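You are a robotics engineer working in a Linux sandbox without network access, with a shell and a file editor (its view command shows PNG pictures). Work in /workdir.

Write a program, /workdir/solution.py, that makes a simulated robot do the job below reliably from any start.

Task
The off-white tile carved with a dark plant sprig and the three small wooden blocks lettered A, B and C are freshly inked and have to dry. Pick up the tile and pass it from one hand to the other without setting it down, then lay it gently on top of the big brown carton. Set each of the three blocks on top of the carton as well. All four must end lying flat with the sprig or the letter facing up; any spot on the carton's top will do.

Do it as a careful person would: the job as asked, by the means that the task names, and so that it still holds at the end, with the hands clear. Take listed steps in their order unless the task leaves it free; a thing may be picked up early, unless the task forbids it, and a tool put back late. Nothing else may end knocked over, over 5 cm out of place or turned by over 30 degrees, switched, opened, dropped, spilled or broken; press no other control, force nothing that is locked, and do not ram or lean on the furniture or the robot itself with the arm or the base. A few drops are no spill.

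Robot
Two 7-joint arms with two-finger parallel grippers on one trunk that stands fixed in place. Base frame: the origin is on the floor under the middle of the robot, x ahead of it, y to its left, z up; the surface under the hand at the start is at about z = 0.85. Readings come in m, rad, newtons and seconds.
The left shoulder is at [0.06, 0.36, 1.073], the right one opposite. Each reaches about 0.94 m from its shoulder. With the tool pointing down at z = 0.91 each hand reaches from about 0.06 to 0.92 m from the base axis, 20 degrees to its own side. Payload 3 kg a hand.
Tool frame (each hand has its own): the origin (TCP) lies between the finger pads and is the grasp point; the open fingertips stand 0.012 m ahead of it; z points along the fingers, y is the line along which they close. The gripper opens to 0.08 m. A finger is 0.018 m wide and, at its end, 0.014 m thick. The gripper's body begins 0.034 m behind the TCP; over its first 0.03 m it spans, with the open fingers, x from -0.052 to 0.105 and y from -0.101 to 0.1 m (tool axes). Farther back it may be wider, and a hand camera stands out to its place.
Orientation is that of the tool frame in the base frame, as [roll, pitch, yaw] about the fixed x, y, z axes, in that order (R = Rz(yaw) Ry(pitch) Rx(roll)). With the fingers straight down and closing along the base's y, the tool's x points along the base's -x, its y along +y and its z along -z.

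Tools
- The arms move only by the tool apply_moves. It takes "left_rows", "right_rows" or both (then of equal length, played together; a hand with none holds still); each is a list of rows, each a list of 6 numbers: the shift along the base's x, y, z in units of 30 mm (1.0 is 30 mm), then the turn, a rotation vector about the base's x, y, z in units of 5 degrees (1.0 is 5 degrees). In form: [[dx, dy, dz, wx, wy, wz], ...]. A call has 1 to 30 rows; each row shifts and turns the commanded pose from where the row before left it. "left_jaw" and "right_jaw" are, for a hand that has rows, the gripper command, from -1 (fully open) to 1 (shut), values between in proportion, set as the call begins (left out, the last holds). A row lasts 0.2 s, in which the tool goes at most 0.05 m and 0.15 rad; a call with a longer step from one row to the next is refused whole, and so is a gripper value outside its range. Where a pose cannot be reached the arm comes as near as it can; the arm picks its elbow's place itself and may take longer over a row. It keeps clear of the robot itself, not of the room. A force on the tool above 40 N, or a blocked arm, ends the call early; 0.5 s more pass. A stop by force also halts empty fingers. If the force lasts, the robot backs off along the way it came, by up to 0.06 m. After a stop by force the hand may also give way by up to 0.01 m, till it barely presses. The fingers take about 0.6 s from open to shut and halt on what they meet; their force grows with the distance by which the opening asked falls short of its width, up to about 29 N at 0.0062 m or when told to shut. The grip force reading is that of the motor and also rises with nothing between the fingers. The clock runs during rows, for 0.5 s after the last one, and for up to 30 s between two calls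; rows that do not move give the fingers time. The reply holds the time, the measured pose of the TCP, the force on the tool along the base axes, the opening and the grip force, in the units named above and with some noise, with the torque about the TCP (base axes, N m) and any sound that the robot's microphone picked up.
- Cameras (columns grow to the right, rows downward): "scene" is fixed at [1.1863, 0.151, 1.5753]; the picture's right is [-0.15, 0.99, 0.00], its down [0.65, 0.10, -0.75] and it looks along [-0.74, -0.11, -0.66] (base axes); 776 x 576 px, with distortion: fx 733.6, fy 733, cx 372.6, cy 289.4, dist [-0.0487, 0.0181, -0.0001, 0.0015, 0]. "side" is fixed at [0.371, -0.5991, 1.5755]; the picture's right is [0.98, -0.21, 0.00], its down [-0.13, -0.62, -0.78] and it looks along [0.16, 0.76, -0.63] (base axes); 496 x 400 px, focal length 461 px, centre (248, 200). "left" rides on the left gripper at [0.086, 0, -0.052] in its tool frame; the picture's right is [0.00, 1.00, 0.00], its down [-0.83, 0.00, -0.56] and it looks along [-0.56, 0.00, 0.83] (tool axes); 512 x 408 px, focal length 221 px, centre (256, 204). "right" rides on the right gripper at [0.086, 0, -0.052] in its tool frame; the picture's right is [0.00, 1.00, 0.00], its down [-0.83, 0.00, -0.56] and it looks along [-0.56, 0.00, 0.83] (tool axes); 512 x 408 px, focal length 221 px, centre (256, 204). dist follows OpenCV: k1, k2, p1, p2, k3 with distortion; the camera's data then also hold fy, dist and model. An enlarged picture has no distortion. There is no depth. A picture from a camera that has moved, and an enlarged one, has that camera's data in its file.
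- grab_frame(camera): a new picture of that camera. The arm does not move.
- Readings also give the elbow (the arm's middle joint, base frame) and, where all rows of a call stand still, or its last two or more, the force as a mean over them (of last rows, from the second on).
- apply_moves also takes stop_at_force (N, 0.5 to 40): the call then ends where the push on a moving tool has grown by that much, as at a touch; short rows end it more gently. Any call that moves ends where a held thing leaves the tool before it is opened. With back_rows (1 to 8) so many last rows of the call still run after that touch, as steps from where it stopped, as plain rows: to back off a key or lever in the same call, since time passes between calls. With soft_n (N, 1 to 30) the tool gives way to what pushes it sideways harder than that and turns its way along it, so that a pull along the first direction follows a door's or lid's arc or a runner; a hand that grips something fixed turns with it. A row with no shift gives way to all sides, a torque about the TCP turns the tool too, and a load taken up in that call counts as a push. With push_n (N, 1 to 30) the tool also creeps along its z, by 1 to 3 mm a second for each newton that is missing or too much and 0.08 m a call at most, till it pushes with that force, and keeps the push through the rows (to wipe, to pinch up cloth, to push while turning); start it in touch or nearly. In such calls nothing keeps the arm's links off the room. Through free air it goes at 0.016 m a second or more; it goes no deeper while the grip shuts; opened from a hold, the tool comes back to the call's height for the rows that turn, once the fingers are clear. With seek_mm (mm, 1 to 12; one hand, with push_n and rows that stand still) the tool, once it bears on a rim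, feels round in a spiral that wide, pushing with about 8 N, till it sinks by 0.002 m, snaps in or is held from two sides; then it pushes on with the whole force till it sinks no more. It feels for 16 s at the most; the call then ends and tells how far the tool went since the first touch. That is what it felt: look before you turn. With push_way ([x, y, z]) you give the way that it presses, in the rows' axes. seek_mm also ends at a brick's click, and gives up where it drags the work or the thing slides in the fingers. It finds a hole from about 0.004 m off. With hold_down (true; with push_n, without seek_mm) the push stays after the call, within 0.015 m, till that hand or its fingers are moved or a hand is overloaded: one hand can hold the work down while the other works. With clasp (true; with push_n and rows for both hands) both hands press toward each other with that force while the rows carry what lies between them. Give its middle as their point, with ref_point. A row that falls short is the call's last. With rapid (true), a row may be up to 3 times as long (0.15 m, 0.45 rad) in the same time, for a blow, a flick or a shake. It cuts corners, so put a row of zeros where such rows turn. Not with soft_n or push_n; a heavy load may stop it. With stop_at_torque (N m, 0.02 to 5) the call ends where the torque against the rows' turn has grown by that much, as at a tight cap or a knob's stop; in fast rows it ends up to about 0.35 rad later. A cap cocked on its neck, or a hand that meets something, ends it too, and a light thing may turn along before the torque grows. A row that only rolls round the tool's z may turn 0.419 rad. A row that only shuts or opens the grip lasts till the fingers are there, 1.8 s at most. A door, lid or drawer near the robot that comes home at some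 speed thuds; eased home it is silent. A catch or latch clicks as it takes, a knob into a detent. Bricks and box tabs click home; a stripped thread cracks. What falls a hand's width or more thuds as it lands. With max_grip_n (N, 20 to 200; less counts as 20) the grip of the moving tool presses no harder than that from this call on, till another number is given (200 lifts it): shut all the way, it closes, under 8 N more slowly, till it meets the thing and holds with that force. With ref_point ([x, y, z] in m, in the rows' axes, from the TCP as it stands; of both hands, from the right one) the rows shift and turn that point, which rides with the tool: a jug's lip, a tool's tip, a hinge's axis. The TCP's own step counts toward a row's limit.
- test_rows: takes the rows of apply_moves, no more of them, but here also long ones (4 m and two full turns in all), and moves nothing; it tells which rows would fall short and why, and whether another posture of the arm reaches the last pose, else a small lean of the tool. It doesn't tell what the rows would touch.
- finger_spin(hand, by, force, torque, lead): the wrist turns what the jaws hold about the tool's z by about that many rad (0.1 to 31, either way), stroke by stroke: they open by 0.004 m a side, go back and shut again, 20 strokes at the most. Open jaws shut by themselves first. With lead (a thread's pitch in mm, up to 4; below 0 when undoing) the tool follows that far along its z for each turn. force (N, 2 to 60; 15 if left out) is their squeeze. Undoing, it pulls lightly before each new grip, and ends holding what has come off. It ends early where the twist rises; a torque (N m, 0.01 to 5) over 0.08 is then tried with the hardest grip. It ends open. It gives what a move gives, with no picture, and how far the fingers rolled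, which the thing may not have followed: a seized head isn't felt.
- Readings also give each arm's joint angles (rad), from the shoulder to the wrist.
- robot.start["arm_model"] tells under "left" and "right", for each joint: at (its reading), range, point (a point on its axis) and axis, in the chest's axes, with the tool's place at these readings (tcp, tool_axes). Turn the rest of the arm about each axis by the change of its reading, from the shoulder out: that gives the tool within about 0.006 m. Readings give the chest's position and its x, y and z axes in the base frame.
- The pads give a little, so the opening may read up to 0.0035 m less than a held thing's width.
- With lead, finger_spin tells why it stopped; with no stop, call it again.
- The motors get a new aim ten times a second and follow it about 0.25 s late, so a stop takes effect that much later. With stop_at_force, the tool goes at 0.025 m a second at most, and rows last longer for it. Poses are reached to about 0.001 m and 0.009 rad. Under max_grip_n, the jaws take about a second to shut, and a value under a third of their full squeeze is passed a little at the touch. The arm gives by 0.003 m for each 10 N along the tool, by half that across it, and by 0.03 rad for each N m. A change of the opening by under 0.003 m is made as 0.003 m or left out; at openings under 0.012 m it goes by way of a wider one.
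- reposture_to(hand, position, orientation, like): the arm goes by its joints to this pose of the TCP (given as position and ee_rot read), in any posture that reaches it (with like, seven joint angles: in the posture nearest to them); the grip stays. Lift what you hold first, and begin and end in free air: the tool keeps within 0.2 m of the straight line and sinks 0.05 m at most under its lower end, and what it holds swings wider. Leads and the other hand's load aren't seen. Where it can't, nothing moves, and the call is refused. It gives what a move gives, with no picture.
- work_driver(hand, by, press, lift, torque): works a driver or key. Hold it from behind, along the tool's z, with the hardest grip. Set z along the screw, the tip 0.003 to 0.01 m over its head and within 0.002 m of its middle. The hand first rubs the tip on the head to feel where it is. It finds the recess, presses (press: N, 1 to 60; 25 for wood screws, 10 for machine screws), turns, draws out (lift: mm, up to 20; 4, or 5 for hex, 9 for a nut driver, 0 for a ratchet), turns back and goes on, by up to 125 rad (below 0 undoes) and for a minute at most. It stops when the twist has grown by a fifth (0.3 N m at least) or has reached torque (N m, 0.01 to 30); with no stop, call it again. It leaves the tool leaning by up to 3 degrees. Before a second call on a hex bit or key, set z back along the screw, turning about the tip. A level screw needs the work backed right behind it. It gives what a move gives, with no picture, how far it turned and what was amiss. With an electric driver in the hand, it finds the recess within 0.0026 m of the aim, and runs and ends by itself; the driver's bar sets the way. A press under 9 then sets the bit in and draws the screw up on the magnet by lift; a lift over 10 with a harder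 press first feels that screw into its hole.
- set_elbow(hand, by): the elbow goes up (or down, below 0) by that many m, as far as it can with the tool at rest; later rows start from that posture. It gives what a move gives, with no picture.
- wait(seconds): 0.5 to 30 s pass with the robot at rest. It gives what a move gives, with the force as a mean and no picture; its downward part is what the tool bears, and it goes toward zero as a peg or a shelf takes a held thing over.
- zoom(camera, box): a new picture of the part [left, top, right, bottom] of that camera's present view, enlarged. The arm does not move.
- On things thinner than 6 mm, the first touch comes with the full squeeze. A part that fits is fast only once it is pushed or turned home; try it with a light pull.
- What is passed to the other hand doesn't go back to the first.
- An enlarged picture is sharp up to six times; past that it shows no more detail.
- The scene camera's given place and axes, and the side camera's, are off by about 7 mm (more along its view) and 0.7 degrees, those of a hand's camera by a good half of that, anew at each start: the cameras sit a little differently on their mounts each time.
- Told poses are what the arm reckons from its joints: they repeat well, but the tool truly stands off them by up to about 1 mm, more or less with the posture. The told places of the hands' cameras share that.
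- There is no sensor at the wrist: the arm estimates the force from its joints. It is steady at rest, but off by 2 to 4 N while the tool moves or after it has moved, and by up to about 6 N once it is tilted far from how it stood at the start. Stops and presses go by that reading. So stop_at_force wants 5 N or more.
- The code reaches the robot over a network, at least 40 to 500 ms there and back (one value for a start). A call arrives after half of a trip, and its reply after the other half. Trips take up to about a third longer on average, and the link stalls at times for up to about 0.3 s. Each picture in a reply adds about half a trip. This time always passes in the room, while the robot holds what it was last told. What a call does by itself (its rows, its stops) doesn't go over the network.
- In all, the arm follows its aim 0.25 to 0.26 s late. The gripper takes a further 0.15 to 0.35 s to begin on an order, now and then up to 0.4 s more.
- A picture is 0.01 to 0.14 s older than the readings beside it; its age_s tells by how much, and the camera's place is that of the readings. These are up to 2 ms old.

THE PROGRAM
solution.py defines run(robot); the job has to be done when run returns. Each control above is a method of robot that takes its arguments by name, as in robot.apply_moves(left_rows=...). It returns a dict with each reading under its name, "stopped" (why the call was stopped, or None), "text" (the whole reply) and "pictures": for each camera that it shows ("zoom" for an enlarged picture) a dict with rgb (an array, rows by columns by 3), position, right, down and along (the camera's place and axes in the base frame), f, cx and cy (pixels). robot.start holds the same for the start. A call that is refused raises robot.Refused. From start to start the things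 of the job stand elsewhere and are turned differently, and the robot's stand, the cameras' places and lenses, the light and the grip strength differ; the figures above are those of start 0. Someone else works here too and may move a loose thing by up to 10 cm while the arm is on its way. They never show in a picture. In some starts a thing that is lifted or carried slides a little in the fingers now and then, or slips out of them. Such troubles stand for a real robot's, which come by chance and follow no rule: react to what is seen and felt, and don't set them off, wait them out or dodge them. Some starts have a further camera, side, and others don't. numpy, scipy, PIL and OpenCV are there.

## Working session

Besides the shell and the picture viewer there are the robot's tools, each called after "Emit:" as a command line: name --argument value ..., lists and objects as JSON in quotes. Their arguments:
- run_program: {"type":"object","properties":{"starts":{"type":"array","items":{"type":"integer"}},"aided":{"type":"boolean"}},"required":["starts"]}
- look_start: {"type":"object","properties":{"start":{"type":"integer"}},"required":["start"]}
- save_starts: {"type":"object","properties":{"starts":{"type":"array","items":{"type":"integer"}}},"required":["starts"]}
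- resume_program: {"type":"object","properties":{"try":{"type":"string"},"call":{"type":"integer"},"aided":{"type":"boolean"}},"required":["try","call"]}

Start 0 reads:
time: 0.0
left_position: [0.4621, 0.3372, 1.1978]
left_ee_rot: [3.14, 0.0, 3.14]
left_ft_force: [0.0, 0.0, 0.0]
left_wrist_torque: [0.0, 0.0, 0.0]
left_grip_width: 0.0799
left_gripper_force: 0.1
left_joint angles: [0.03, -0.496, 0.023, 2.241, 0.009, 1.398, 0.047]
left_elbow: [-0.018, 0.3602, 1.39]
right_position: [0.5507, -0.1627, 1.218]
right_ee_rot: [-3.142, 0.0, 3.14]
right_ft_force: [0.0, 0.0, 0.0]
right_wrist_torque: [0.0, 0.0, 0.0]
right_grip_width: 0.0799
right_gripper_force: 0.0
right_joint angles: [0.288, -0.105, 0.089, 1.813, 0.01, 1.433, 0.375]
right_elbow: [0.1051, -0.339, 1.3959]
chest position: [0.0, 0.0, 1.0731]
chest axes: [[1.0, 0.0, 0.0], [0.0, 1.0, 0.0], [0.0, 0.0, 1.0]]
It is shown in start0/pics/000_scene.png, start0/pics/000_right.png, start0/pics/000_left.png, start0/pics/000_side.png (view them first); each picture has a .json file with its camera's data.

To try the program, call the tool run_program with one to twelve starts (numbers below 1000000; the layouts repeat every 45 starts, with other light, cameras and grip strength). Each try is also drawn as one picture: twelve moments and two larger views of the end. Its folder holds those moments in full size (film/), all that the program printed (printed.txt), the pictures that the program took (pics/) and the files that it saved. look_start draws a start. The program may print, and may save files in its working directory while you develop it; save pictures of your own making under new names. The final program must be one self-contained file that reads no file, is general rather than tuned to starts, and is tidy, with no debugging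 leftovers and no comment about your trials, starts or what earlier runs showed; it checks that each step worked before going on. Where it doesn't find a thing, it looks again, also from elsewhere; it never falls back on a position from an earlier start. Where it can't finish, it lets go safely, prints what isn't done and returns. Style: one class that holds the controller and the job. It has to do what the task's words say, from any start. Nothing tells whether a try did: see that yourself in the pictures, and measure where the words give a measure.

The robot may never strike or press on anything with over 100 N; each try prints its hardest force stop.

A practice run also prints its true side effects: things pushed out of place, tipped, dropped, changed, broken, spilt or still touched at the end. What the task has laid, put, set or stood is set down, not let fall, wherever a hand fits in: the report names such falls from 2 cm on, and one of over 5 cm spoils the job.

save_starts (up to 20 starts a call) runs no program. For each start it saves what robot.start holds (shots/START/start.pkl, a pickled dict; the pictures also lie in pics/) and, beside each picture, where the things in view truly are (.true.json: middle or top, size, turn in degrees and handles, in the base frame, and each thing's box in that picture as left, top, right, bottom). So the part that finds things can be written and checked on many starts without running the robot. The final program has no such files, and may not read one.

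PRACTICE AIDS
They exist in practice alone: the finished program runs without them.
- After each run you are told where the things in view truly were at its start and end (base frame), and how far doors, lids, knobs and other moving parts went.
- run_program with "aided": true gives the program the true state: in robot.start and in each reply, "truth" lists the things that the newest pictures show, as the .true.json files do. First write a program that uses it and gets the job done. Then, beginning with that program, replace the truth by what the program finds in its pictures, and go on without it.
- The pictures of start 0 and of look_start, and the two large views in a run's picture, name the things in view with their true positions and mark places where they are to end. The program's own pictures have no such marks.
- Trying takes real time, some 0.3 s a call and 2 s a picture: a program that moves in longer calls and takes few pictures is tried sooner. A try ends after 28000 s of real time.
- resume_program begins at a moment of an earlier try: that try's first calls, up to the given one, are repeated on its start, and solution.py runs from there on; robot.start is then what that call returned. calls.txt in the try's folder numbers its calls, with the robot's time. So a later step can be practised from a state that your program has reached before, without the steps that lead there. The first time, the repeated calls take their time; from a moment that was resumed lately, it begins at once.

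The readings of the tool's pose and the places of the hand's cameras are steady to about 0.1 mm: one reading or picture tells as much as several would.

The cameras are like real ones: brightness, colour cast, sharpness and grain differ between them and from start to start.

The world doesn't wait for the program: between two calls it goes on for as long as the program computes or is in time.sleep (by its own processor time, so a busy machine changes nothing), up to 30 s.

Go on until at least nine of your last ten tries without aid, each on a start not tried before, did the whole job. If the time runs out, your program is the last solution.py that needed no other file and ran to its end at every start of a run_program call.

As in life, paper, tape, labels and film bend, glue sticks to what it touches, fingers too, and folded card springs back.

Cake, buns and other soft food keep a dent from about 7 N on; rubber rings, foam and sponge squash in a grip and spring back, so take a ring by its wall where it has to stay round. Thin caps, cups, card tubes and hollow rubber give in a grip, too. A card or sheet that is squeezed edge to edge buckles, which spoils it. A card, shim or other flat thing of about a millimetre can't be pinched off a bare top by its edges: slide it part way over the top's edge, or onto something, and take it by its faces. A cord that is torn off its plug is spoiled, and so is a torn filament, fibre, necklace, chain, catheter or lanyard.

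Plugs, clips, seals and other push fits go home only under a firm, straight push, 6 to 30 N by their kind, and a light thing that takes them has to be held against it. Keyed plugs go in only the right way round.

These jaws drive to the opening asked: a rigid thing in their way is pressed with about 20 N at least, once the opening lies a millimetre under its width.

```bash
cd /workdir; ls -laR . | head -50; cat start0/pics/*.json; nproc; free -g; python3 -V; pip list 2>/dev/null
```

```text
.:
total 16
drwxr-xr-x  4 agent agent 4096 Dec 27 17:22 .
drwxr-xr-x 22 root  root  4096 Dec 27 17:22 ..
drwxr-xr-x  2 agent agent 4096 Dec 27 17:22 pics
drwxr-xr-x  3 agent agent 4096 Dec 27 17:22 start0

./pics:
total 8
drwxr-xr-x 2 agent agent 4096 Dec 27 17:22 .
drwxr-xr-x 4 agent agent 4096 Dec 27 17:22 ..

./start0:
total 12
drwxr-xr-x 3 agent agent 4096 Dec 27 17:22 .
drwxr-xr-x 4 agent agent 4096 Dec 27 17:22 ..
drwxr-xr-x 2 agent agent 4096 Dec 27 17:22 pics

./start0/pics:
total 1588
drwxr-xr-x 2 agent agent   4096 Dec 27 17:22 .
drwxr-xr-x 3 agent agent   4096 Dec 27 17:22 ..
-rw-r--r-- 1 agent agent    196 Jan  1  1970 000_left.json
-rw-r--r-- 1 agent agent 312069 Jan  1  1970 000_left.png
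-rw-r--r-- 1 agent agent    195 Jan  1  1970 000_right.json
-rw-r--r-- 1 agent agent 308810 Jan  1  1970 000_right.png
-rw-r--r-- 1 agent agent    276 Jan  1  1970 000_scene.json
-rw-r--r-- 1 agent agent 637632 Jan  1  1970 000_scene.png
-rw-r--r-- 1 agent agent    198 Jan  1  1970 000_side.json
-rw-r--r-- 1 agent agent 331949 Jan  1  1970 000_side.png
{"position": [0.3755, 0.3371, 1.2501], "right": [0.0017, 1.0, 0.0007], "down": [0.8282, -0.0018, 0.5605], "along": [0.5605, -0.0004, -0.8282], "f": 220.7, "cx": 256.0, "cy": 204.0, "age_s": 0.027}{"position": [0.4639, -0.1621, 1.271], "right": [0.0018, 1.0, 0.0004], "down": [0.8282, -0.0017, 0.5604], "along": [0.5604, -0.0007, -0.8282], "f": 220.7, "cx": 256.0, "cy": 204.0, "age_s": 0.05}{"position": [1.1863, 0.151, 1.5753], "right": [-0.1474, 0.9891, 0.0], "down": [0.6542, 0.0975, -0.7501], "along": [-0.7419, -0.1105, -0.6614], "f": 733.6, "cx": 372.6, "cy": 289.4, "fy": 733.0, "dist": [-0.0487, 0.0181, -0.0001, 0.0015, 0], "model": "radial", "age_s": 0.049}{"position": [0.371, -0.5991, 1.5755], "right": [0.9784, -0.2068, 0.0], "down": [-0.1306, -0.6181, -0.7751], "along": [0.1603, 0.7584, -0.6318], "f": 460.8, "cx": 248.0, "cy": 200.0, "age_s": 0.085}2
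               total        used        free      shared  buff/cache   available
Mem:               3           0           3           0           0           3
Swap:              0           0           0
Python 3.13.15
```

View /workdir/start0/pics/000_scene.png

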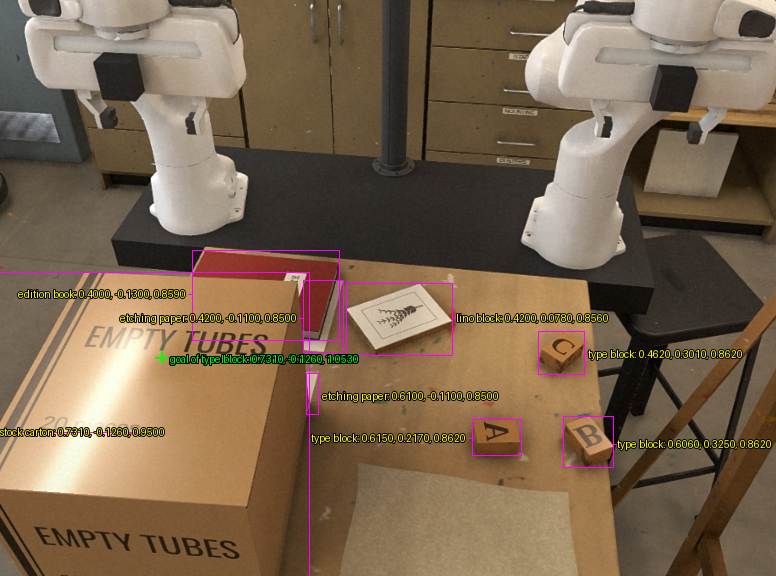

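View /workdir/start0/pics/000_right.png

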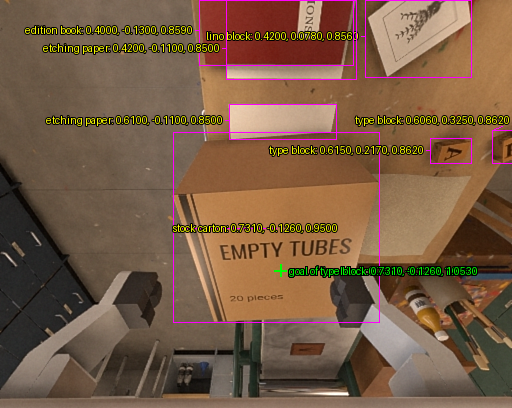

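View /workdir/start0/pics/000_left.png

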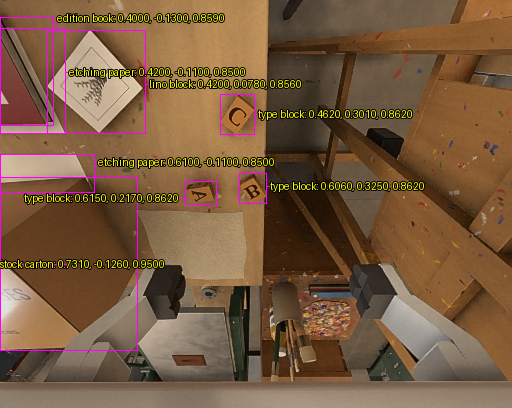

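View /workdir/start0/pics/000_side.png

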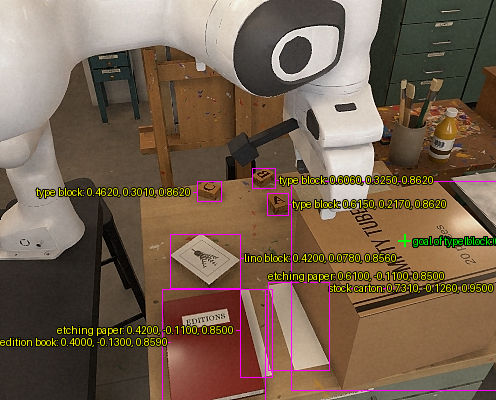

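Emit:
save_starts --starts '[0,1,2,3,4,5,6,7,8,9,10,11,12,13,14,15,16,17,18,19]'

```text
shots/0: start.pkl, pics/000_scene.true.json, pics/000_right.true.json, pics/000_left.true.json, pics/000_side.true.json
shots/1: start.pkl, pics/000_scene.true.json, pics/000_right.true.json, pics/000_left.true.json, pics/000_side.true.json
shots/2: start.pkl, pics/000_scene.true.json, pics/000_right.true.json, pics/000_left.true.json, pics/000_side.true.json
shots/3: start.pkl, pics/000_scene.true.json, pics/000_right.true.json, pics/000_left.true.json, pics/000_side.true.json
shots/4: start.pkl, pics/000_scene.true.json, pics/000_right.true.json, pics/000_left.true.json, pics/000_side.true.json
shots/5: start.pkl, pics/000_scene.true.json, pics/000_right.true.json, pics/000_left.true.json, pics/000_side.true.json
shots/6: start.pkl, pics/000_scene.true.json, pics/000_right.true.json, pics/000_left.true.json, pics/000_side.true.json
shots/7: start.pkl, pics/000_scene.true.json, pics/000_right.true.json, pics/000_left.true.json, pics/000_side.true.json
shots/8: start.pkl, pics/000_scene.true.json, pics/000_right.true.json, pics/000_left.true.json, pics/000_side.true.json
shots/9: start.pkl, pics/000_scene.true.json, pics/000_right.true.json, pics/000_left.true.json, pics/000_side.true.json
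shots/10: start.pkl, pics/000_scene.true.json, pics/000_right.true.json, pics/000_left.true.json, pics/000_side.true.json
shots/11: start.pkl, pics/000_scene.true.json, pics/000_right.true.json, pics/000_left.true.json, pics/000_side.true.json
shots/12: start.pkl, pics/000_scene.true.json, pics/000_right.true.json, pics/000_left.true.json, pics/000_side.true.json
shots/13: start.pkl, pics/000_scene.true.json, pics/000_right.true.json, pics/000_left.true.json, pics/000_side.true.json
shots/14: start.pkl, pics/000_scene.true.json, pics/000_right.true.json, pics/000_left.true.json, pics/000_side.true.json
shots/15: start.pkl, pics/000_scene.true.json, pics/000_right.true.json, pics/000_left.true.json, pics/000_side.true.json
shots/16: start.pkl, pics/000_scene.true.json, pics/000_right.true.json, pics/000_left.true.json, pics/000_side.true.json
shots/17: start.pkl, pics/000_scene.true.json, pics/000_right.true.json, pics/000_left.true.json, pics/000_side.true.json
shots/18: start.pkl, pics/000_scene.true.json, pics/000_right.true.json, pics/000_left.true.json, pics/000_side.true.json
shots/19: start.pkl, pics/000_scene.true.json, pics/000_right.true.json, pics/000_left.true.json, pics/000_side.true.json
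```

Emit:
save_starts --starts '[20,21,22,23,24,25,26,27,28,29,30,31,32,33,34,35,36,37,38,39]'

```text
shots/20: start.pkl, pics/000_scene.true.json, pics/000_right.true.json, pics/000_left.true.json, pics/000_side.true.json
shots/21: start.pkl, pics/000_scene.true.json, pics/000_right.true.json, pics/000_left.true.json, pics/000_side.true.json
shots/22: start.pkl, pics/000_scene.true.json, pics/000_right.true.json, pics/000_left.true.json, pics/000_side.true.json
shots/23: start.pkl, pics/000_scene.true.json, pics/000_right.true.json, pics/000_left.true.json, pics/000_side.true.json
shots/24: start.pkl, pics/000_scene.true.json, pics/000_right.true.json, pics/000_left.true.json, pics/000_side.true.json
shots/25: start.pkl, pics/000_scene.true.json, pics/000_right.true.json, pics/000_left.true.json, pics/000_side.true.json
shots/26: start.pkl, pics/000_scene.true.json, pics/000_right.true.json, pics/000_left.true.json, pics/000_side.true.json
shots/27: start.pkl, pics/000_scene.true.json, pics/000_right.true.json, pics/000_left.true.json, pics/000_side.true.json
shots/28: start.pkl, pics/000_scene.true.json, pics/000_right.true.json, pics/000_left.true.json, pics/000_side.true.json
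shots/29: start.pkl, pics/000_scene.true.json, pics/000_right.true.json, pics/000_left.true.json, pics/000_side.true.json
shots/30: start.pkl, pics/000_scene.true.json, pics/000_right.true.json, pics/000_left.true.json, pics/000_side.true.json
shots/31: start.pkl, pics/000_scene.true.json, pics/000_right.true.json, pics/000_left.true.json, pics/000_side.true.json
shots/32: start.pkl, pics/000_scene.true.json, pics/000_right.true.json, pics/000_left.true.json, pics/000_side.true.json
shots/33: start.pkl, pics/000_scene.true.json, pics/000_right.true.json, pics/000_left.true.json, pics/000_side.true.json
shots/34: start.pkl, pics/000_scene.true.json, pics/000_right.true.json, pics/000_left.true.json, pics/000_side.true.json
shots/35: start.pkl, pics/000_scene.true.json, pics/000_right.true.json, pics/000_left.true.json, pics/000_side.true.json
shots/36: start.pkl, pics/000_scene.true.json, pics/000_right.true.json, pics/000_left.true.json, pics/000_side.true.json
shots/37: start.pkl, pics/000_scene.true.json, pics/000_right.true.json, pics/000_left.true.json, pics/000_side.true.json
shots/38: start.pkl, pics/000_scene.true.json, pics/000_right.true.json, pics/000_left.true.json, pics/000_side.true.json
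shots/39: start.pkl, pics/000_scene.true.json, pics/000_right.true.json, pics/000_left.true.json, pics/000_side.true.json
```

Emit:
save_starts --starts '[40,41,42,43,44]'

```text
shots/40: start.pkl, pics/000_scene.true.json, pics/000_right.true.json, pics/000_left.true.json, pics/000_side.true.json
shots/41: start.pkl, pics/000_scene.true.json, pics/000_right.true.json, pics/000_left.true.json, pics/000_side.true.json
shots/42: start.pkl, pics/000_scene.true.json, pics/000_right.true.json, pics/000_left.true.json, pics/000_side.true.json
shots/43: start.pkl, pics/000_scene.true.json, pics/000_right.true.json, pics/000_left.true.json, pics/000_side.true.json
shots/44: start.pkl, pics/000_scene.true.json, pics/000_right.true.json, pics/000_left.true.json, pics/000_side.true.json
```

```bash
cd /workdir; mkdir -p dev; cat > dev/common.py <<'E'
import pickle,json,glob,numpy as np,cv2
def load(s):
    d=pickle.load(open(f'/workdir/shots/{s}/start.pkl','rb'))
    things=[]
    for f in sorted(glob.glob(f'/workdir/shots/{s}/pics/*.true.json')):
        for t in json.load(open(f))['things']:
            if not any(u['name']==t['name'] and u['centre']==t['centre'] for u in things): things.append(t)
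    return d,things
E
cd dev; python3 -c "
from common import *
for s in range(45):
    d,T=load(s)
    print(s,'L',d['left_position'],'R',d['right_position'],'cam',d['pictures']['scene']['position'],d['chest position'],list(d['pictures']))
    for n in ['lino block','stock carton','type block']:
        print('    ',n,[(t['centre'],t['size'],t['yaw']) for t in T if t['name']==n])
    print('    ',[(t['name'],t['centre']) for t in T if t['name'] not in ['lino block','stock carton','type block']])
" | cut -c1-260
```

```text
0 L [0.4621, 0.3372, 1.1978] R [0.5507, -0.1627, 1.218] cam [1.1863 0.151  1.5753] [0.0, 0.0, 1.0731] ['scene', 'right', 'left', 'side']
     lino block [([0.42, 0.078, 0.856], [0.09, 0.12, 0.012], -144.0)]
     stock carton [([0.731, -0.126, 0.95], [0.24, 0.28, 0.2], 94.0)]
     type block [([0.615, 0.217, 0.862], [0.034, 0.05, 0.023], 10.0), ([0.606, 0.325, 0.862], [0.034, 0.05, 0.023], -59.0), ([0.462, 0.301, 0.862], [0.034, 0.05, 0.023], -128.0)]
     [('etching paper', [0.61, -0.11, 0.85]), ('edition book', [0.4, -0.13, 0.859]), ('etching paper', [0.42, -0.11, 0.85])]
1 L [0.4997, 0.2551, 1.2856] R [0.5564, -0.185, 1.2339] cam [ 0.2275 -1.0379  1.7333] [-0.0, -0.0, 1.073] ['scene', 'right', 'left', 'side']
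     lino block [([0.358, 0.237, 0.856], [0.09, 0.12, 0.012], -173.0)]
     stock carton [([0.78, -0.166, 0.95], [0.24, 0.28, 0.2], -94.0)]
     type block [([0.596, 0.009, 0.862], [0.034, 0.05, 0.023], -96.0), ([0.503, -0.021, 0.862], [0.034, 0.05, 0.023], 86.0), ([0.484, 0.089, 0.862], [0.034, 0.05, 0.023], 72.0)]
     [('etching paper', [0.61, -0.16, 0.85]), ('edition book', [0.4, -0.18, 0.859]), ('etching paper', [0.42, -0.16, 0.85])]
2 L [0.4928, 0.2281, 1.2827] R [0.5547, -0.2188, 1.1951] cam [0.1086 0.6962 1.5202] [-0.0001, 0.0001, 1.0731] ['scene', 'right', 'left', 'side']
     lino block [([0.464, 0.072, 0.856], [0.09, 0.12, 0.012], -150.0)]
     stock carton [([0.782, -0.143, 0.95], [0.24, 0.28, 0.2], 98.0)]
     type block [([0.575, 0.251, 0.862], [0.034, 0.05, 0.023], 51.0), ([0.59, 0.113, 0.862], [0.034, 0.05, 0.023], -10.0), ([0.368, 0.286, 0.862], [0.034, 0.05, 0.023], -86.0)]
     [('etching paper', [0.61, -0.16, 0.85]), ('edition book', [0.4, -0.18, 0.859]), ('etching paper', [0.42, -0.16, 0.85])]
3 L [0.5792, 0.3688, 1.2526] R [0.5358, -0.2019, 1.2754] cam [ 0.1508 -0.6552  1.5389] [-0.0, -0.0, 1.073] ['scene', 'right', 'left', 'side']
     lino block [([0.364, 0.251, 0.856], [0.09, 0.12, 0.012], 65.0)]
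     stock carton [([0.818, -0.172, 0.95], [0.24, 0.28, 0.2], 82.0)]
     type block [([0.643, 0.283, 0.862], [0.034, 0.05, 0.023], 91.0), ([0.564, 0.109, 0.862], [0.034, 0.05, 0.023], 121.0), ([0.502, 0.038, 0.862], [0.034, 0.05, 0.023], -63.0)]
     [('painting', [0.62, 0.68, 1.015]), ('etching paper', [0.61, -0.16, 0.85]), ('edition book', [0.4, -0.18, 0.859]), ('etching paper', [0.42, -0.16, 0.85]), ('easel ledge', [0.62, 0.66, 0.914])]
4 L [0.6048, 0.306, 1.2478] R [0.5884, -0.2892, 1.2481] cam [1.1718 0.034  1.6832] [0.0, 0.0, 1.0731] ['scene', 'right', 'left', 'side']
     lino block [([0.377, 0.031, 0.856], [0.09, 0.12, 0.012], -56.0)]
     stock carton [([0.844, -0.183, 0.95], [0.24, 0.28, 0.2], -177.0)]
     type block [([0.623, 0.161, 0.862], [0.034, 0.05, 0.023], 176.0), ([0.561, 0.228, 0.862], [0.034, 0.05, 0.023], 136.0), ([0.529, 0.004, 0.862], [0.034, 0.05, 0.023], 152.0)]
     [('etching paper', [0.61, -0.16, 0.85]), ('painting', [0.62, 0.68, 1.015]), ('edition book', [0.4, -0.18, 0.859])]
5 L [0.608, 0.317, 1.2941] R [0.5752, -0.1364, 1.2157] cam [0.103  0.6333 1.4941] [-0.0002, 0.0, 1.0731] ['scene', 'right', 'left', 'side']
     lino block [([0.439, 0.074, 0.856], [0.09, 0.12, 0.012], 36.0)]
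     stock carton [([0.725, -0.146, 0.95], [0.24, 0.28, 0.2], 90.0)]
     type block [([0.623, 0.331, 0.862], [0.034, 0.05, 0.023], 102.0), ([0.428, 0.25, 0.862], [0.034, 0.05, 0.023], -99.0), ([0.573, 0.222, 0.862], [0.034, 0.05, 0.023], -26.0)]
     [('etching paper', [0.61, -0.11, 0.85]), ('edition book', [0.4, -0.13, 0.859]), ('etching paper', [0.42, -0.11, 0.85])]
6 L [0.4904, 0.316, 1.2483] R [0.5205, -0.1455, 1.2708] cam [1.0621 0.2898 1.5536] [-0.0001, 0.0001, 1.0731] ['scene', 'right', 'left', 'side']
     lino block [([0.344, 0.032, 0.856], [0.09, 0.12, 0.012], 20.0)]
     stock carton [([0.703, -0.141, 0.95], [0.24, 0.28, 0.2], 1.0)]
     type block [([0.594, 0.242, 0.862], [0.034, 0.05, 0.023], 20.0), ([0.514, 0.112, 0.862], [0.034, 0.05, 0.023], -19.0), ([0.468, 0.194, 0.862], [0.034, 0.05, 0.023], -103.0)]
     [('edition book', [0.4, -0.18, 0.859]), ('etching paper', [0.61, -0.16, 0.85]), ('etching paper', [0.42, -0.16, 0.85])]
7 L [0.5357, 0.2251, 1.2825] R [0.6052, -0.2768, 1.2463] cam [ 1.1312 -0.2741  1.6883] [-0.0001, -0.0, 1.073] ['scene', 'right', 'left', 'side']
     lino block [([0.415, 0.013, 0.856], [0.09, 0.12, 0.012], -114.0)]
     stock carton [([0.816, -0.173, 0.95], [0.24, 0.28, 0.2], -85.0)]
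     type block [([0.535, 0.032, 0.862], [0.034, 0.05, 0.023], 134.0), ([0.712, 0.282, 0.862], [0.034, 0.05, 0.023], -110.0), ([0.386, 0.16, 0.862], [0.034, 0.05, 0.023], 83.0)]
     [('etching paper', [0.61, -0.16, 0.85]), ('edition book', [0.4, -0.18, 0.859])]
8 L [0.4769, 0.245, 1.2453] R [0.5094, -0.1823, 1.2531] cam [0.8289 0.7315 1.5904] [-0.0002, -0.0001, 1.0731] ['scene', 'right', 'left', 'side']
     lino block [([0.349, 0.048, 0.856], [0.09, 0.12, 0.012], -25.0)]
     stock carton [([0.831, -0.167, 0.95], [0.24, 0.28, 0.2], 79.0)]
     type block [([0.57, 0.075, 0.862], [0.034, 0.05, 0.023], 79.0), ([0.467, 0.126, 0.862], [0.034, 0.05, 0.023], -31.0), ([0.358, 0.253, 0.862], [0.034, 0.05, 0.023], 149.0)]
     [('edition book', [0.4, -0.18, 0.859]), ('etching paper', [0.42, -0.16, 0.85]), ('etching paper', [0.61, -0.16, 0.85])]
9 L [0.4949, 0.3113, 1.2057] R [0.463, -0.1451, 1.2579] cam [ 1.1052 -0.2507  1.6008] [-0.0001, 0.0001, 1.0729] ['scene', 'right', 'left', 'side']
     lino block [([0.348, 0.046, 0.856], [0.09, 0.12, 0.012], 132.0)]
     stock carton [([0.766, -0.151, 0.95], [0.24, 0.28, 0.2], -175.0)]
     type block [([0.404, 0.198, 0.862], [0.034, 0.05, 0.023], 113.0), ([0.623, 0.103, 0.862], [0.034, 0.05, 0.023], 21.0), ([0.622, 0.281, 0.862], [0.034, 0.05, 0.023], 175.0)]
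     [('edition book', [0.4, -0.18, 0.859]), ('etching paper', [0.42, -0.16, 0.85]), ('etching paper', [0.61, -0.16, 0.85]), ('painting', [0.62, 0.68, 1.015])]
10 L [0.5811, 0.229, 1.2247] R [0.5049, -0.1471, 1.2785] cam [ 1.3035 -0.0922  1.5922] [-0.0, 0.0001, 1.0731] ['scene', 'right', 'left', 'side']
     lino block [([0.373, 0.067, 0.856], [0.09, 0.12, 0.012], 85.0)]
     stock carton [([0.778, -0.164, 0.95], [0.24, 0.28, 0.2], -71.0)]
     type block [([0.528, 0.111, 0.862], [0.034, 0.05, 0.023], -8.0), ([0.494, 0.018, 0.862], [0.034, 0.05, 0.023], 86.0), ([0.368, 0.218, 0.862], [0.034, 0.05, 0.023], -162.0)]
     [('edition book', [0.4, -0.18, 0.859]), ('etching paper', [0.42, -0.16, 0.85]), ('press felt', [0.792, 0.132, 0.851]), ('etching paper', [0.61, -0.16, 0.85])]
11 L [0.5022, 0.3062, 1.2384] R [0.6063, -0.1579, 1.2393] cam [ 0.2832 -0.7691  1.5615] [0.0001, -0.0, 1.0729] ['scene', 'right', 'left', 'side']
     lino block [([0.408, 0.091, 0.856], [0.09, 0.12, 0.012], 124.0)]
     stock carton [([0.769, -0.163, 0.95], [0.24, 0.28, 0.2], -72.0)]
     type block [([0.594, 0.112, 0.862], [0.034, 0.05, 0.023], -59.0), ([0.563, 0.039, 0.862], [0.034, 0.05, 0.023], -154.0), ([0.355, 0.268, 0.862], [0.034, 0.05, 0.023], 20.0)]
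     [('etching paper', [0.61, -0.16, 0.85]), ('etching paper', [0.42, -0.16, 0.85]), ('edition book', [0.4, -0.18, 0.859])]
12 L [0.5145, 0.213, 1.2505] R [0.4665, -0.1332, 1.2752] cam [1.2471 0.2148 1.5649] [-0.0, -0.0, 1.073] ['scene', 'right', 'left', 'side']
     lino block [([0.435, 0.083, 0.856], [0.09, 0.12, 0.012], -16.0)]
     stock carton [([0.815, -0.165, 0.95], [0.24, 0.28, 0.2], -1.0)]
     type block [([0.556, 0.079, 0.862], [0.034, 0.05, 0.023], 97.0), ([0.594, 0.001, 0.862], [0.034, 0.05, 0.023], 60.0), ([0.472, 0.256, 0.862], [0.034, 0.05, 0.023], 36.0)]
     [('edition book', [0.45, -0.18, 0.859]), ('etching paper', [0.47, -0.16, 0.85])]
13 L [0.6216, 0.3175, 1.2599] R [0.5265, -0.1481, 1.3019] cam [ 1.0036 -0.1412  1.7785] [-0.0, 0.0, 1.0728] ['scene', 'right', 'left', 'side']
     lino block [([0.371, 0.185, 0.856], [0.09, 0.12, 0.012], 17.0)]
     stock carton [([0.728, -0.171, 0.95], [0.24, 0.28, 0.2], 159.0)]
     type block [([0.449, 0.061, 0.862], [0.034, 0.05, 0.023], -137.0), ([0.611, 0.125, 0.862], [0.034, 0.05, 0.023], 176.0), ([0.475, 0.213, 0.862], [0.034, 0.05, 0.023], 99.0)]
     [('painting', [0.62, 0.68, 1.015])]
14 L [0.6282, 0.28, 1.254] R [0.6007, -0.1878, 1.2827] cam [ 1.2874 -0.0157  1.5165] [-0.0, -0.0001, 1.0729] ['scene', 'right', 'left', 'side']
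     lino block [([0.386, 0.05, 0.856], [0.09, 0.12, 0.012], -90.0)]
     stock carton [([0.796, -0.148, 0.95], [0.24, 0.28, 0.2], 105.0)]
     type block [([0.59, 0.276, 0.862], [0.034, 0.05, 0.023], -148.0), ([0.517, 0.082, 0.862], [0.034, 0.05, 0.023], 108.0), ([0.487, 0.26, 0.862], [0.034, 0.05, 0.023], -166.0)]
     [('etching paper', [0.61, -0.16, 0.85])]
15 L [0.5615, 0.2769, 1.2252] R [0.5798, -0.215, 1.2002] cam [1.291  0.0891 1.5369] [-0.0, -0.0001, 1.0732] ['scene', 'right', 'left', 'side']
     lino block [([0.37, 0.138, 0.856], [0.09, 0.12, 0.012], 15.0)]
     stock carton [([0.82, -0.15, 0.95], [0.24, 0.28, 0.2], 90.0)]
     type block [([0.532, 0.056, 0.862], [0.034, 0.05, 0.023], -103.0), ([0.579, 0.126, 0.862], [0.034, 0.05, 0.023], 117.0), ([0.616, 0.023, 0.862], [0.034, 0.05, 0.023], 173.0)]
     [('etching paper', [0.61, -0.16, 0.85]), ('edition book', [0.4, -0.18, 0.859]), ('etching paper', [0.42, -0.16, 0.85])]
16 L [0.4718, 0.2177, 1.2242] R [0.6547, -0.1565, 1.2099] cam [1.1732 0.2735 1.6339] [0.0, -0.0, 1.0728] ['scene', 'right', 'left', 'side']
     lino block [([0.406, 0.081, 0.856], [0.09, 0.12, 0.012], -36.0)]
     stock carton [([0.851, -0.163, 0.95], [0.24, 0.28, 0.2], 171.0)]
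     type block [([0.632, 0.142, 0.862], [0.034, 0.05, 0.023], 96.0), ([0.412, 0.221, 0.862], [0.034, 0.05, 0.023], 154.0), ([0.56, 0.149, 0.862], [0.034, 0.05, 0.023], -84.0)]
     [('etching paper', [0.61, -0.16, 0.85]), ('etching paper', [0.42, -0.16, 0.85]), ('edition book', [0.4, -0.18, 0.859])]
17 L [0.5276, 0.2727, 1.2367] R [0.5407, -0.2315, 1.212] cam [1.2435 0.0267 1.631 ] [-0.0001, 0.0, 1.073] ['scene', 'right', 'left', 'side']
     lino block [([0.58, 0.177, 0.856], [0.09, 0.12, 0.012], -47.0)]
     stock carton [([0.706, -0.298, 0.95], [0.24, 0.28, 0.2], 141.0)]
     type block [([0.706, -0.039, 0.862], [0.034, 0.05, 0.023], -168.0), ([0.77, 0.219, 0.862], [0.034, 0.05, 0.023], 105.0), ([0.711, 0.151, 0.862], [0.034, 0.05, 0.023], -41.0)]
     [('etching paper', [0.601, -0.191, 0.85]), ('edition book', [0.438, -0.056, 0.859]), ('etching paper', [0.467, -0.056, 0.85])]
18 L [0.552, 0.2485, 1.2569] R [0.5438, -0.214, 1.2582] cam [ 1.0233 -0.4022  1.747 ] [-0.0001, -0.0, 1.0729] ['scene', 'right', 'left', 'side']
     lino block [([0.345, 0.083, 0.856], [0.09, 0.12, 0.012], 120.0)]
     stock carton [([0.824, -0.202, 0.95], [0.24, 0.28, 0.2], -83.0)]
     type block [([0.576, 0.134, 0.862], [0.034, 0.05, 0.023], 71.0), ([0.527, -0.007, 0.862], [0.034, 0.05, 0.023], -26.0), ([0.415, 0.267, 0.862], [0.034, 0.05, 0.023], 5.0)]
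     [('etching paper', [0.61, -0.16, 0.85]), ('edition book', [0.4, -0.18, 0.859]), ('etching paper', [0.42, -0.16, 0.85])]
19 L [0.5062, 0.2057, 1.2436] R [0.4731, -0.2318, 1.2262] cam [0.7326 0.6272 1.6224] [0.0001, 0.0, 1.0729] ['scene', 'right', 'left', 'side']
     lino block [([0.559, 0.108, 0.856], [0.09, 0.12, 0.012], 104.0)]
     stock carton [([0.87, -0.171, 0.95], [0.24, 0.28, 0.2], 73.0)]
     type block [([0.678, 0.045, 0.862], [0.034, 0.05, 0.023], -153.0), ([0.632, -0.023, 0.862], [0.034, 0.05, 0.023], 83.0), ([0.621, 0.251, 0.862], [0.034, 0.05, 0.023], -66.0)]
     [('edition book', [0.45, -0.18, 0.859]), ('etching paper', [0.47, -0.16, 0.85]), ('etching paper', [0.66, -0.16, 0.85])]
20 L [0.4916, 0.2261, 1.2584] R [0.5085, -0.1712, 1.2681] cam [ 1.1837 -0.184   1.6449] [0.0, 0.0001, 1.0732] ['scene', 'right', 'left', 'side']
     lino block [([0.42, 0.119, 0.856], [0.09, 0.12, 0.012], -165.0)]
     stock carton [([0.794, -0.156, 0.95], [0.24, 0.28, 0.2], -170.0)]
     type block [([0.446, 0.246, 0.862], [0.034, 0.05, 0.023], 70.0), ([0.523, 0.059, 0.862], [0.034, 0.05, 0.023], 160.0), ([0.72, 0.282, 0.862], [0.034, 0.05, 0.023], 86.0)]
     [('edition book', [0.45, -0.18, 0.859]), ('etching paper', [0.47, -0.16, 0.85]), ('etching paper', [0.66, -0.16, 0.85])]
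21 L [0.5584, 0.1898, 1.2164] R [0.4855, -0.2583, 1.274] cam [ 0.0954 -0.5698  1.5347] [-0.0, -0.0, 1.0731] ['scene', 'right', 'left', 'side']
     lino block [([0.733, 0.172, 0.856], [0.09, 0.12, 0.012], -39.0)]
     stock carton [([0.668, -0.296, 0.95], [0.24, 0.28, 0.2], -143.0)]
     type block [([0.647, 0.084, 0.862], [0.034, 0.05, 0.023], -131.0), ([0.581, 0.007, 0.862], [0.034, 0.05, 0.023], 131.0), ([0.697, 0.321, 0.862], [0.034, 0.05, 0.023], 50.0)]
     [('etching paper', [0.601, -0.191, 0.85]), ('edition book', [0.438, -0.056, 0.859])]
22 L [0.5418, 0.3089, 1.2512] R [0.5799, -0.1489, 1.2022] cam [ 1.1718 -0.1315  1.7113] [0.0001, -0.0001, 1.0729] ['scene', 'right', 'left', 'side']
     lino block [([0.366, 0.256, 0.856], [0.09, 0.12, 0.012], 34.0)]
     stock carton [([0.831, -0.123, 0.95], [0.24, 0.28, 0.2], -10.0)]
     type block [([0.448, 0.108, 0.862], [0.034, 0.05, 0.023], 144.0), ([0.62, 0.316, 0.862], [0.034, 0.05, 0.023], -26.0), ([0.55, 0.258, 0.862], [0.034, 0.05, 0.023], -85.0)]
     [('etching paper', [0.61, -0.11, 0.85]), ('edition book', [0.4, -0.13, 0.859]), ('etching paper', [0.42, -0.11, 0.85])]
23 L [0.4714, 0.3149, 1.248] R [0.4527, -0.1751, 1.2949] cam [1.1467 0.2874 1.6154] [-0.0001, -0.0, 1.073] ['scene', 'right', 'left', 'side']
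     lino block [([0.446, 0.068, 0.856], [0.09, 0.12, 0.012], 96.0)]
     stock carton [([0.766, -0.166, 0.95], [0.24, 0.28, 0.2], 72.0)]
     type block [([0.603, 0.173, 0.862], [0.034, 0.05, 0.023], -68.0), ([0.531, 0.251, 0.862], [0.034, 0.05, 0.023], 86.0), ([0.471, 0.227, 0.862], [0.034, 0.05, 0.023], 6.0)]
     [('edition book', [0.4, -0.18, 0.859]), ('etching paper', [0.42, -0.16, 0.85])]
24 L [0.5442, 0.3952, 1.2938] R [0.6141, -0.1452, 1.2258] cam [ 0.9858 -0.2086  1.82  ] [0.0002, -0.0001, 1.0728] ['scene', 'right', 'left', 'side']
     lino block [([0.471, 0.281, 0.856], [0.09, 0.12, 0.012], -2.0)]
     stock carton [([0.818, -0.113, 0.95], [0.24, 0.28, 0.2], 85.0)]
     type block [([0.51, 0.15, 0.862], [0.034, 0.05, 0.023], -136.0), ([0.594, 0.164, 0.862], [0.034, 0.05, 0.023], 101.0), ([0.332, 0.294, 0.862], [0.034, 0.05, 0.023], 49.0)]
     [('etching paper', [0.61, -0.11, 0.85]), ('etching paper', [0.42, -0.11, 0.85]), ('edition book', [0.4, -0.13, 0.859]), ('painting', [0.62, 0.73, 1.015])]
25 L [0.5196, 0.2528, 1.2595] R [0.5918, -0.2545, 1.2671] cam [1.2246 0.4267 1.5995] [-0.0002, 0.0, 1.0729] ['scene', 'right', 'left', 'side']
     lino block [([0.414, 0.232, 0.856], [0.09, 0.12, 0.012], 8.0)]
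     stock carton [([0.87, -0.206, 0.95], [0.24, 0.28, 0.2], 91.0)]
     type block [([0.671, 0.098, 0.862], [0.034, 0.05, 0.023], 83.0), ([0.49, 0.03, 0.862], [0.034, 0.05, 0.023], 75.0), ([0.568, 0.031, 0.862], [0.034, 0.05, 0.023], 35.0)]
     [('etching paper', [0.66, -0.16, 0.85]), ('edition book', [0.45, -0.18, 0.859]), ('etching paper', [0.47, -0.16, 0.85])]
26 L [0.434, 0.2807, 1.1951] R [0.5208, -0.1768, 1.2819] cam [1.0358 0.7063 2.0098] [-0.0001, -0.0, 1.0729] ['scene', 'right', 'left', 'side']
     lino block [([0.347, 0.242, 0.856], [0.09, 0.12, 0.012], 158.0)]
     stock carton [([0.799, -0.096, 0.95], [0.24, 0.28, 0.2], -86.0)]
     type block [([0.671, 0.33, 0.862], [0.034, 0.05, 0.023], -89.0), ([0.539, 0.023, 0.862], [0.034, 0.05, 0.023], -68.0), ([0.42, 0.034, 0.862], [0.034, 0.05, 0.023], -62.0)]
     [('edition book', [0.4, -0.13, 0.859]), ('etching paper', [0.61, -0.11, 0.85]), ('etching paper', [0.42, -0.11, 0.85])]
27 L [0.6054, 0.2658, 1.2369] R [0.4504, -0.2525, 1.227] cam [ 1.0904 -0.5743  1.6059] [0.0001, 0.0, 1.073] ['scene', 'right', 'left', 'side']
     lino block [([0.711, 0.131, 0.856], [0.09, 0.12, 0.012], 157.0)]
     stock carton [([0.712, -0.317, 0.95], [0.24, 0.28, 0.2], 144.0)]
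     type block [([0.813, 0.04, 0.862], [0.034, 0.05, 0.023], -102.0), ([0.569, 0.079, 0.862], [0.034, 0.05, 0.023], 42.0), ([0.701, 0.319, 0.862], [0.034, 0.05, 0.023], -151.0)]
     [('etching paper', [0.601, -0.191, 0.85]), ('edition book', [0.438, -0.057, 0.859]), ('etching paper', [0.467, -0.057, 0.85])]
28 L [0.5059, 0.2834, 1.2869] R [0.6033, -0.1949, 1.2605] cam [1.1108 0.3281 1.6733] [-0.0001, 0.0001, 1.0729] ['scene', 'right', 'left', 'side']
     lino block [([0.538, 0.113, 0.856], [0.09, 0.12, 0.012], -95.0)]
     stock carton [([0.87, -0.15, 0.95], [0.24, 0.28, 0.2], 90.0)]
     type block [([0.678, 0.16, 0.862], [0.034, 0.05, 0.023], -67.0), ([0.667, -0.004, 0.862], [0.034, 0.05, 0.023], 92.0), ([0.6, 0.234, 0.862], [0.034, 0.05, 0.023], 64.0)]
     [('etching paper', [0.66, -0.16, 0.85]), ('edition book', [0.45, -0.18, 0.859]), ('etching paper', [0.47, -0.16, 0.85])]
29 L [0.5005, 0.2895, 1.2475] R [0.5184, -0.2341, 1.2031] cam [ 1.5104 -0.0829  1.9203] [-0.0, 0.0001, 1.0728] ['scene', 'right', 'left', 'side']
     lino block [([0.578, 0.167, 0.856], [0.09, 0.12, 0.012], 152.0)]
     stock carton [([0.757, -0.261, 0.95], [0.24, 0.28, 0.2], 45.0)]
     type block [([0.744, 0.275, 0.862], [0.034, 0.05, 0.023], 93.0), ([0.699, 0.152, 0.862], [0.034, 0.05, 0.023], -61.0), ([0.757, 0.038, 0.862], [0.034, 0.05, 0.023], -88.0)]
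     [('etching paper', [0.601, -0.12, 0.85]), ('edition book', [0.438, 0.014, 0.859]), ('etching paper', [0.467, 0.014, 0.85])]
30 L [0.6201, 0.2005, 1.2528] R [0.5861, -0.1813, 1.2181] cam [1.2156 0.2111 1.6679] [-0.0001, -0.0, 1.0732] ['scene', 'right', 'left', 'side']
     lino block [([0.328, 0.136, 0.856], [0.09, 0.12, 0.012], -179.0)]
     stock carton [([0.834, -0.162, 0.95], [0.24, 0.28, 0.2], 80.0)]
     type block [([0.457, 0.139, 0.862], [0.034, 0.05, 0.023], -81.0), ([0.433, -0.006, 0.862], [0.034, 0.05, 0.023], 45.0), ([0.513, 0.071, 0.862], [0.034, 0.05, 0.023], 51.0)]
     [('etching paper', [0.61, -0.16, 0.85]), ('edition book', [0.4, -0.18, 0.859]), ('etching paper', [0.42, -0.16, 0.85]), ('press felt', [0.792, 0.132, 0.851])]
31 L [0.5127, 0.1842, 1.2541] R [0.5791, -0.2872, 1.3012] cam [1.1883 0.3931 1.6363] [0.0001, 0.0, 1.0731] ['scene', 'right', 'left', 'side']
     lino block [([0.491, 0.03, 0.856], [0.09, 0.12, 0.012], 178.0)]
     stock carton [([0.817, -0.174, 0.95], [0.24, 0.28, 0.2], 78.0)]
     type block [([0.579, -0.002, 0.862], [0.034, 0.05, 0.023], 19.0), ([0.511, 0.134, 0.862], [0.034, 0.05, 0.023], 45.0), ([0.408, 0.247, 0.862], [0.034, 0.05, 0.023], 133.0)]
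     []
32 L [0.5065, 0.2614, 1.2961] R [0.5582, -0.1523, 1.2935] cam [1.0789 0.5687 2.0725] [0.0, 0.0001, 1.0731] ['scene', 'right', 'left', 'side']
     lino block [([0.448, 0.026, 0.856], [0.09, 0.12, 0.012], -85.0)]
     stock carton [([0.789, -0.165, 0.95], [0.24, 0.28, 0.2], -87.0)]
     type block [([0.407, 0.278, 0.862], [0.034, 0.05, 0.023], 29.0), ([0.622, 0.059, 0.862], [0.034, 0.05, 0.023], 42.0), ([0.448, 0.151, 0.862], [0.034, 0.05, 0.023], 119.0)]
     [('etching paper', [0.61, -0.16, 0.85])]
33 L [0.6242, 0.2745, 1.2762] R [0.5808, -0.2919, 1.2589] cam [1.2052 0.1387 1.6288] [0.0, 0.0, 1.073] ['scene', 'right', 'left', 'side']
     lino block [([0.419, -0.005, 0.856], [0.09, 0.12, 0.012], -91.0)]
     stock carton [([0.818, -0.176, 0.95], [0.24, 0.28, 0.2], 158.0)]
     type block [([0.589, 0.045, 0.862], [0.034, 0.05, 0.023], 107.0), ([0.5, 0.124, 0.862], [0.034, 0.05, 0.023], -172.0), ([0.678, 0.047, 0.862], [0.034, 0.05, 0.023], -107.0)]
     [('edition book', [0.45, -0.18, 0.859]), ('etching paper', [0.66, -0.16, 0.85]), ('etching paper', [0.47, -0.16, 0.85])]
34 L [0.5262, 0.3176, 1.2659] R [0.5, -0.2151, 1.2758] cam [1.1169 0.2816 1.6563] [-0.0001, 0.0001, 1.0729] ['scene', 'right', 'left', 'side']
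     lino block [([0.396, 0.07, 0.856], [0.09, 0.12, 0.012], -16.0)]
     stock carton [([0.797, -0.077, 0.95], [0.24, 0.28, 0.2], 87.0)]
     type block [([0.447, 0.185, 0.862], [0.034, 0.05, 0.023], 119.0), ([0.58, 0.075, 0.862], [0.034, 0.05, 0.023], -140.0), ([0.513, 0.089, 0.862], [0.034, 0.05, 0.023], -9.0)]
     [('edition book', [0.4, -0.13, 0.859]), ('etching paper', [0.42, -0.11, 0.85])]
35 L [0.5841, 0.3829, 1.2517] R [0.5267, -0.1509, 1.197] cam [1.1216 0.1752 1.6881] [0.0001, 0.0001, 1.0729] ['scene', 'right', 'left', 'side']
     lino block [([0.362, 0.025, 0.856], [0.09, 0.12, 0.012], -117.0)]
     stock carton [([0.773, -0.172, 0.95], [0.24, 0.28, 0.2], 72.0)]
     type block [([0.592, 0.252, 0.862], [0.034, 0.05, 0.023], 26.0), ([0.547, 0.113, 0.862], [0.034, 0.05, 0.023], -158.0), ([0.397, 0.244, 0.862], [0.034, 0.05, 0.023], -59.0)]
     [('etching paper', [0.61, -0.16, 0.85]), ('edition book', [0.4, -0.18, 0.859]), ('etching paper', [0.42, -0.16, 0.85]), ('painting', [0.62, 0.68, 1.015]), ('easel ledge', [0.62, 0.66, 0.914])]
36 L [0.5004, 0.2385, 1.2159] R [0.4782, -0.1972, 1.2624] cam [1.2522 0.1357 1.6076] [-0.0, -0.0, 1.0732] ['scene', 'right', 'left', 'side']
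     lino block [([0.348, 0.229, 0.856], [0.09, 0.12, 0.012], 179.0)]
     stock carton [([0.793, -0.172, 0.95], [0.24, 0.28, 0.2], 95.0)]
     type block [([0.501, 0.095, 0.862], [0.034, 0.05, 0.023], -141.0), ([0.566, 0.001, 0.862], [0.034, 0.05, 0.023], -60.0), ([0.575, 0.286, 0.862], [0.034, 0.05, 0.023], -86.0)]
     [('edition book', [0.4, -0.18, 0.859]), ('etching paper', [0.42, -0.16, 0.85]), ('etching paper', [0.61, -0.16, 0.85])]
37 L [0.4303, 0.2977, 1.2645] R [0.5682, -0.1852, 1.2] cam [1.1579 0.1337 1.5589] [0.0, -0.0, 1.073] ['scene', 'right', 'left', 'side']
     lino block [([0.367, 0.173, 0.856], [0.09, 0.12, 0.012], 138.0)]
     stock carton [([0.71, -0.13, 0.95], [0.24, 0.28, 0.2], 4.0)]
     type block [([0.558, 0.329, 0.862], [0.034, 0.05, 0.023], -89.0), ([0.569, 0.072, 0.862], [0.034, 0.05, 0.023], 35.0), ([0.429, 0.292, 0.862], [0.034, 0.05, 0.023], 33.0)]
     [('etching paper', [0.61, -0.11, 0.85]), ('edition book', [0.4, -0.13, 0.859]), ('etching paper', [0.42, -0.11, 0.85])]
38 L [0.5163, 0.2506, 1.2941] R [0.4648, -0.1372, 1.285] cam [1.0607 0.1667 1.7681] [-0.0, 0.0, 1.0729] ['scene', 'right', 'left', 'side']
     lino block [([0.385, 0.188, 0.856], [0.09, 0.12, 0.012], 168.0)]
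     stock carton [([0.807, -0.079, 0.95], [0.24, 0.28, 0.2], 91.0)]
     type block [([0.607, 0.04, 0.862], [0.034, 0.05, 0.023], 169.0), ([0.649, 0.172, 0.862], [0.034, 0.05, 0.023], 84.0), ([0.519, 0.126, 0.862], [0.034, 0.05, 0.023], -160.0)]
     [('edition book', [0.45, -0.13, 0.859]), ('etching paper', [0.47, -0.11, 0.85])]
39 L [0.6149, 0.2973, 1.2306] R [0.6321, -0.1392, 1.2271] cam [ 0.7206 -0.6751  1.58  ] [0.0001, 0.0, 1.073] ['scene', 'right', 'left', 'side']
     lino block [([0.362, 0.112, 0.856], [0.09, 0.12, 0.012], 111.0)]
     stock carton [([0.783, -0.177, 0.95], [0.24, 0.28, 0.2], -5.0)]
     type block [([0.476, 0.166, 0.862], [0.034, 0.05, 0.023], -166.0), ([0.622, 0.263, 0.862], [0.034, 0.05, 0.023], -79.0), ([0.49, 0.267, 0.862], [0.034, 0.05, 0.023], -28.0)]
     [('etching paper', [0.61, -0.16, 0.85]), ('etching paper', [0.42, -0.16, 0.85]), ('edition book', [0.4, -0.18, 0.859]), ('painting', [0.62, 0.68, 1.015])]
40 L [0.5856, 0.3081, 1.2078] R [0.5602, -0.2353, 1.2615] cam [ 1.3297 -0.0832  1.5092] [-0.0, 0.0, 1.073] ['scene', 'right', 'left', 'side']
     lino block [([0.371, 0.226, 0.856], [0.09, 0.12, 0.012], -94.0)]
     stock carton [([0.82, -0.15, 0.95], [0.24, 0.28, 0.2], 90.0)]
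     type block [([0.503, 0.043, 0.862], [0.034, 0.05, 0.023], 45.0), ([0.627, 0.01, 0.862], [0.034, 0.05, 0.023], -36.0), ([0.478, 0.194, 0.862], [0.034, 0.05, 0.023], -142.0)]
     [('etching paper', [0.61, -0.16, 0.85]), ('painting', [0.62, 0.68, 1.015]), ('edition book', [0.4, -0.18, 0.859]), ('etching paper', [0.42, -0.16, 0.85]), ('press felt', [0.792, 0.132, 0.851])]
41 L [0.5033, 0.185, 1.2221] R [0.5473, -0.1554, 1.1933] cam [0.744  0.6648 1.5094] [0.0002, 0.0001, 1.073] ['scene', 'right', 'left', 'side']
     lino block [([0.38, 0.179, 0.856], [0.09, 0.12, 0.012], -116.0)]
     stock carton [([0.714, -0.179, 0.95], [0.24, 0.28, 0.2], -13.0)]
     type block [([0.585, 0.204, 0.862], [0.034, 0.05, 0.023], 48.0), ([0.567, 0.045, 0.862], [0.034, 0.05, 0.023], -126.0), ([0.495, 0.017, 0.862], [0.034, 0.05, 0.023], 172.0)]
     [('etching paper', [0.61, -0.16, 0.85]), ('edition book', [0.4, -0.18, 0.859]), ('etching paper', [0.42, -0.16, 0.85])]
42 L [0.4615, 0.2279, 1.2747] R [0.5932, -0.1263, 1.2302] cam [1.0371 0.1344 1.754 ] [-0.0, 0.0, 1.0731] ['scene', 'right', 'left', 'side']
     lino block [([0.361, 0.127, 0.856], [0.09, 0.12, 0.012], 146.0)]
     stock carton [([0.803, -0.117, 0.95], [0.24, 0.28, 0.2], -179.0)]
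     type block [([0.515, 0.16, 0.862], [0.034, 0.05, 0.023], 8.0), ([0.553, 0.028, 0.862], [0.034, 0.05, 0.023], -51.0), ([0.478, 0.293, 0.862], [0.034, 0.05, 0.023], -52.0)]
     [('etching paper', [0.61, -0.11, 0.85]), ('etching paper', [0.42, -0.11, 0.85]), ('edition book', [0.4, -0.13, 0.859])]
43 L [0.4985, 0.2366, 1.2025] R [0.6101, -0.2982, 1.3015] cam [0.8481 0.4815 1.8203] [-0.0001, 0.0001, 1.073] ['scene', 'right', 'left', 'side']
     lino block [([0.48, 0.053, 0.856], [0.09, 0.12, 0.012], 159.0)]
     stock carton [([0.838, -0.184, 0.95], [0.24, 0.28, 0.2], -178.0)]
     type block [([0.627, -0.021, 0.862], [0.034, 0.05, 0.023], 82.0), ([0.604, 0.162, 0.862], [0.034, 0.05, 0.023], -144.0), ([0.365, 0.259, 0.862], [0.034, 0.05, 0.023], 33.0)]
     []
44 L [0.5461, 0.1859, 1.2505] R [0.5716, -0.3073, 1.2696] cam [ 1.0397 -0.329   1.7822] [-0.0001, 0.0, 1.073] ['scene', 'right', 'left', 'side']
     lino block [([0.376, 0.177, 0.856], [0.09, 0.12, 0.012], 59.0)]
     stock carton [([0.812, -0.175, 0.95], [0.24, 0.28, 0.2], -84.0)]
     type block [([0.626, 0.078, 0.862], [0.034, 0.05, 0.023], -75.0), ([0.509, 0.087, 0.862], [0.034, 0.05, 0.023], -83.0), ([0.524, 0.016, 0.862], [0.034, 0.05, 0.023], -88.0)]
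     [('etching paper', [0.61, -0.16, 0.85])]
```

```bash
cd /workdir/dev; python3 -c "
from common import *
for k in range(4):
    ims=[]
    for s in range(k*12,k*12+12):
        if s<45:
            d,T=load(s); im=cv2.resize(d['pictures']['scene']['rgb'],(500,372),interpolation=cv2.INTER_AREA).copy()
            cv2.putText(im,str(s),(5,25),0,0.9,(255,255,0),2)
        else: im=np.zeros((372,500,3),np.uint8)
        ims.append(im)
    M=np.vstack([np.hstack(ims[i*4:i*4+4]) for i in range(3)])
    cv2.imwrite(f'm{k}.png',M[...,::-1])
"
```

```text
(no output)
```

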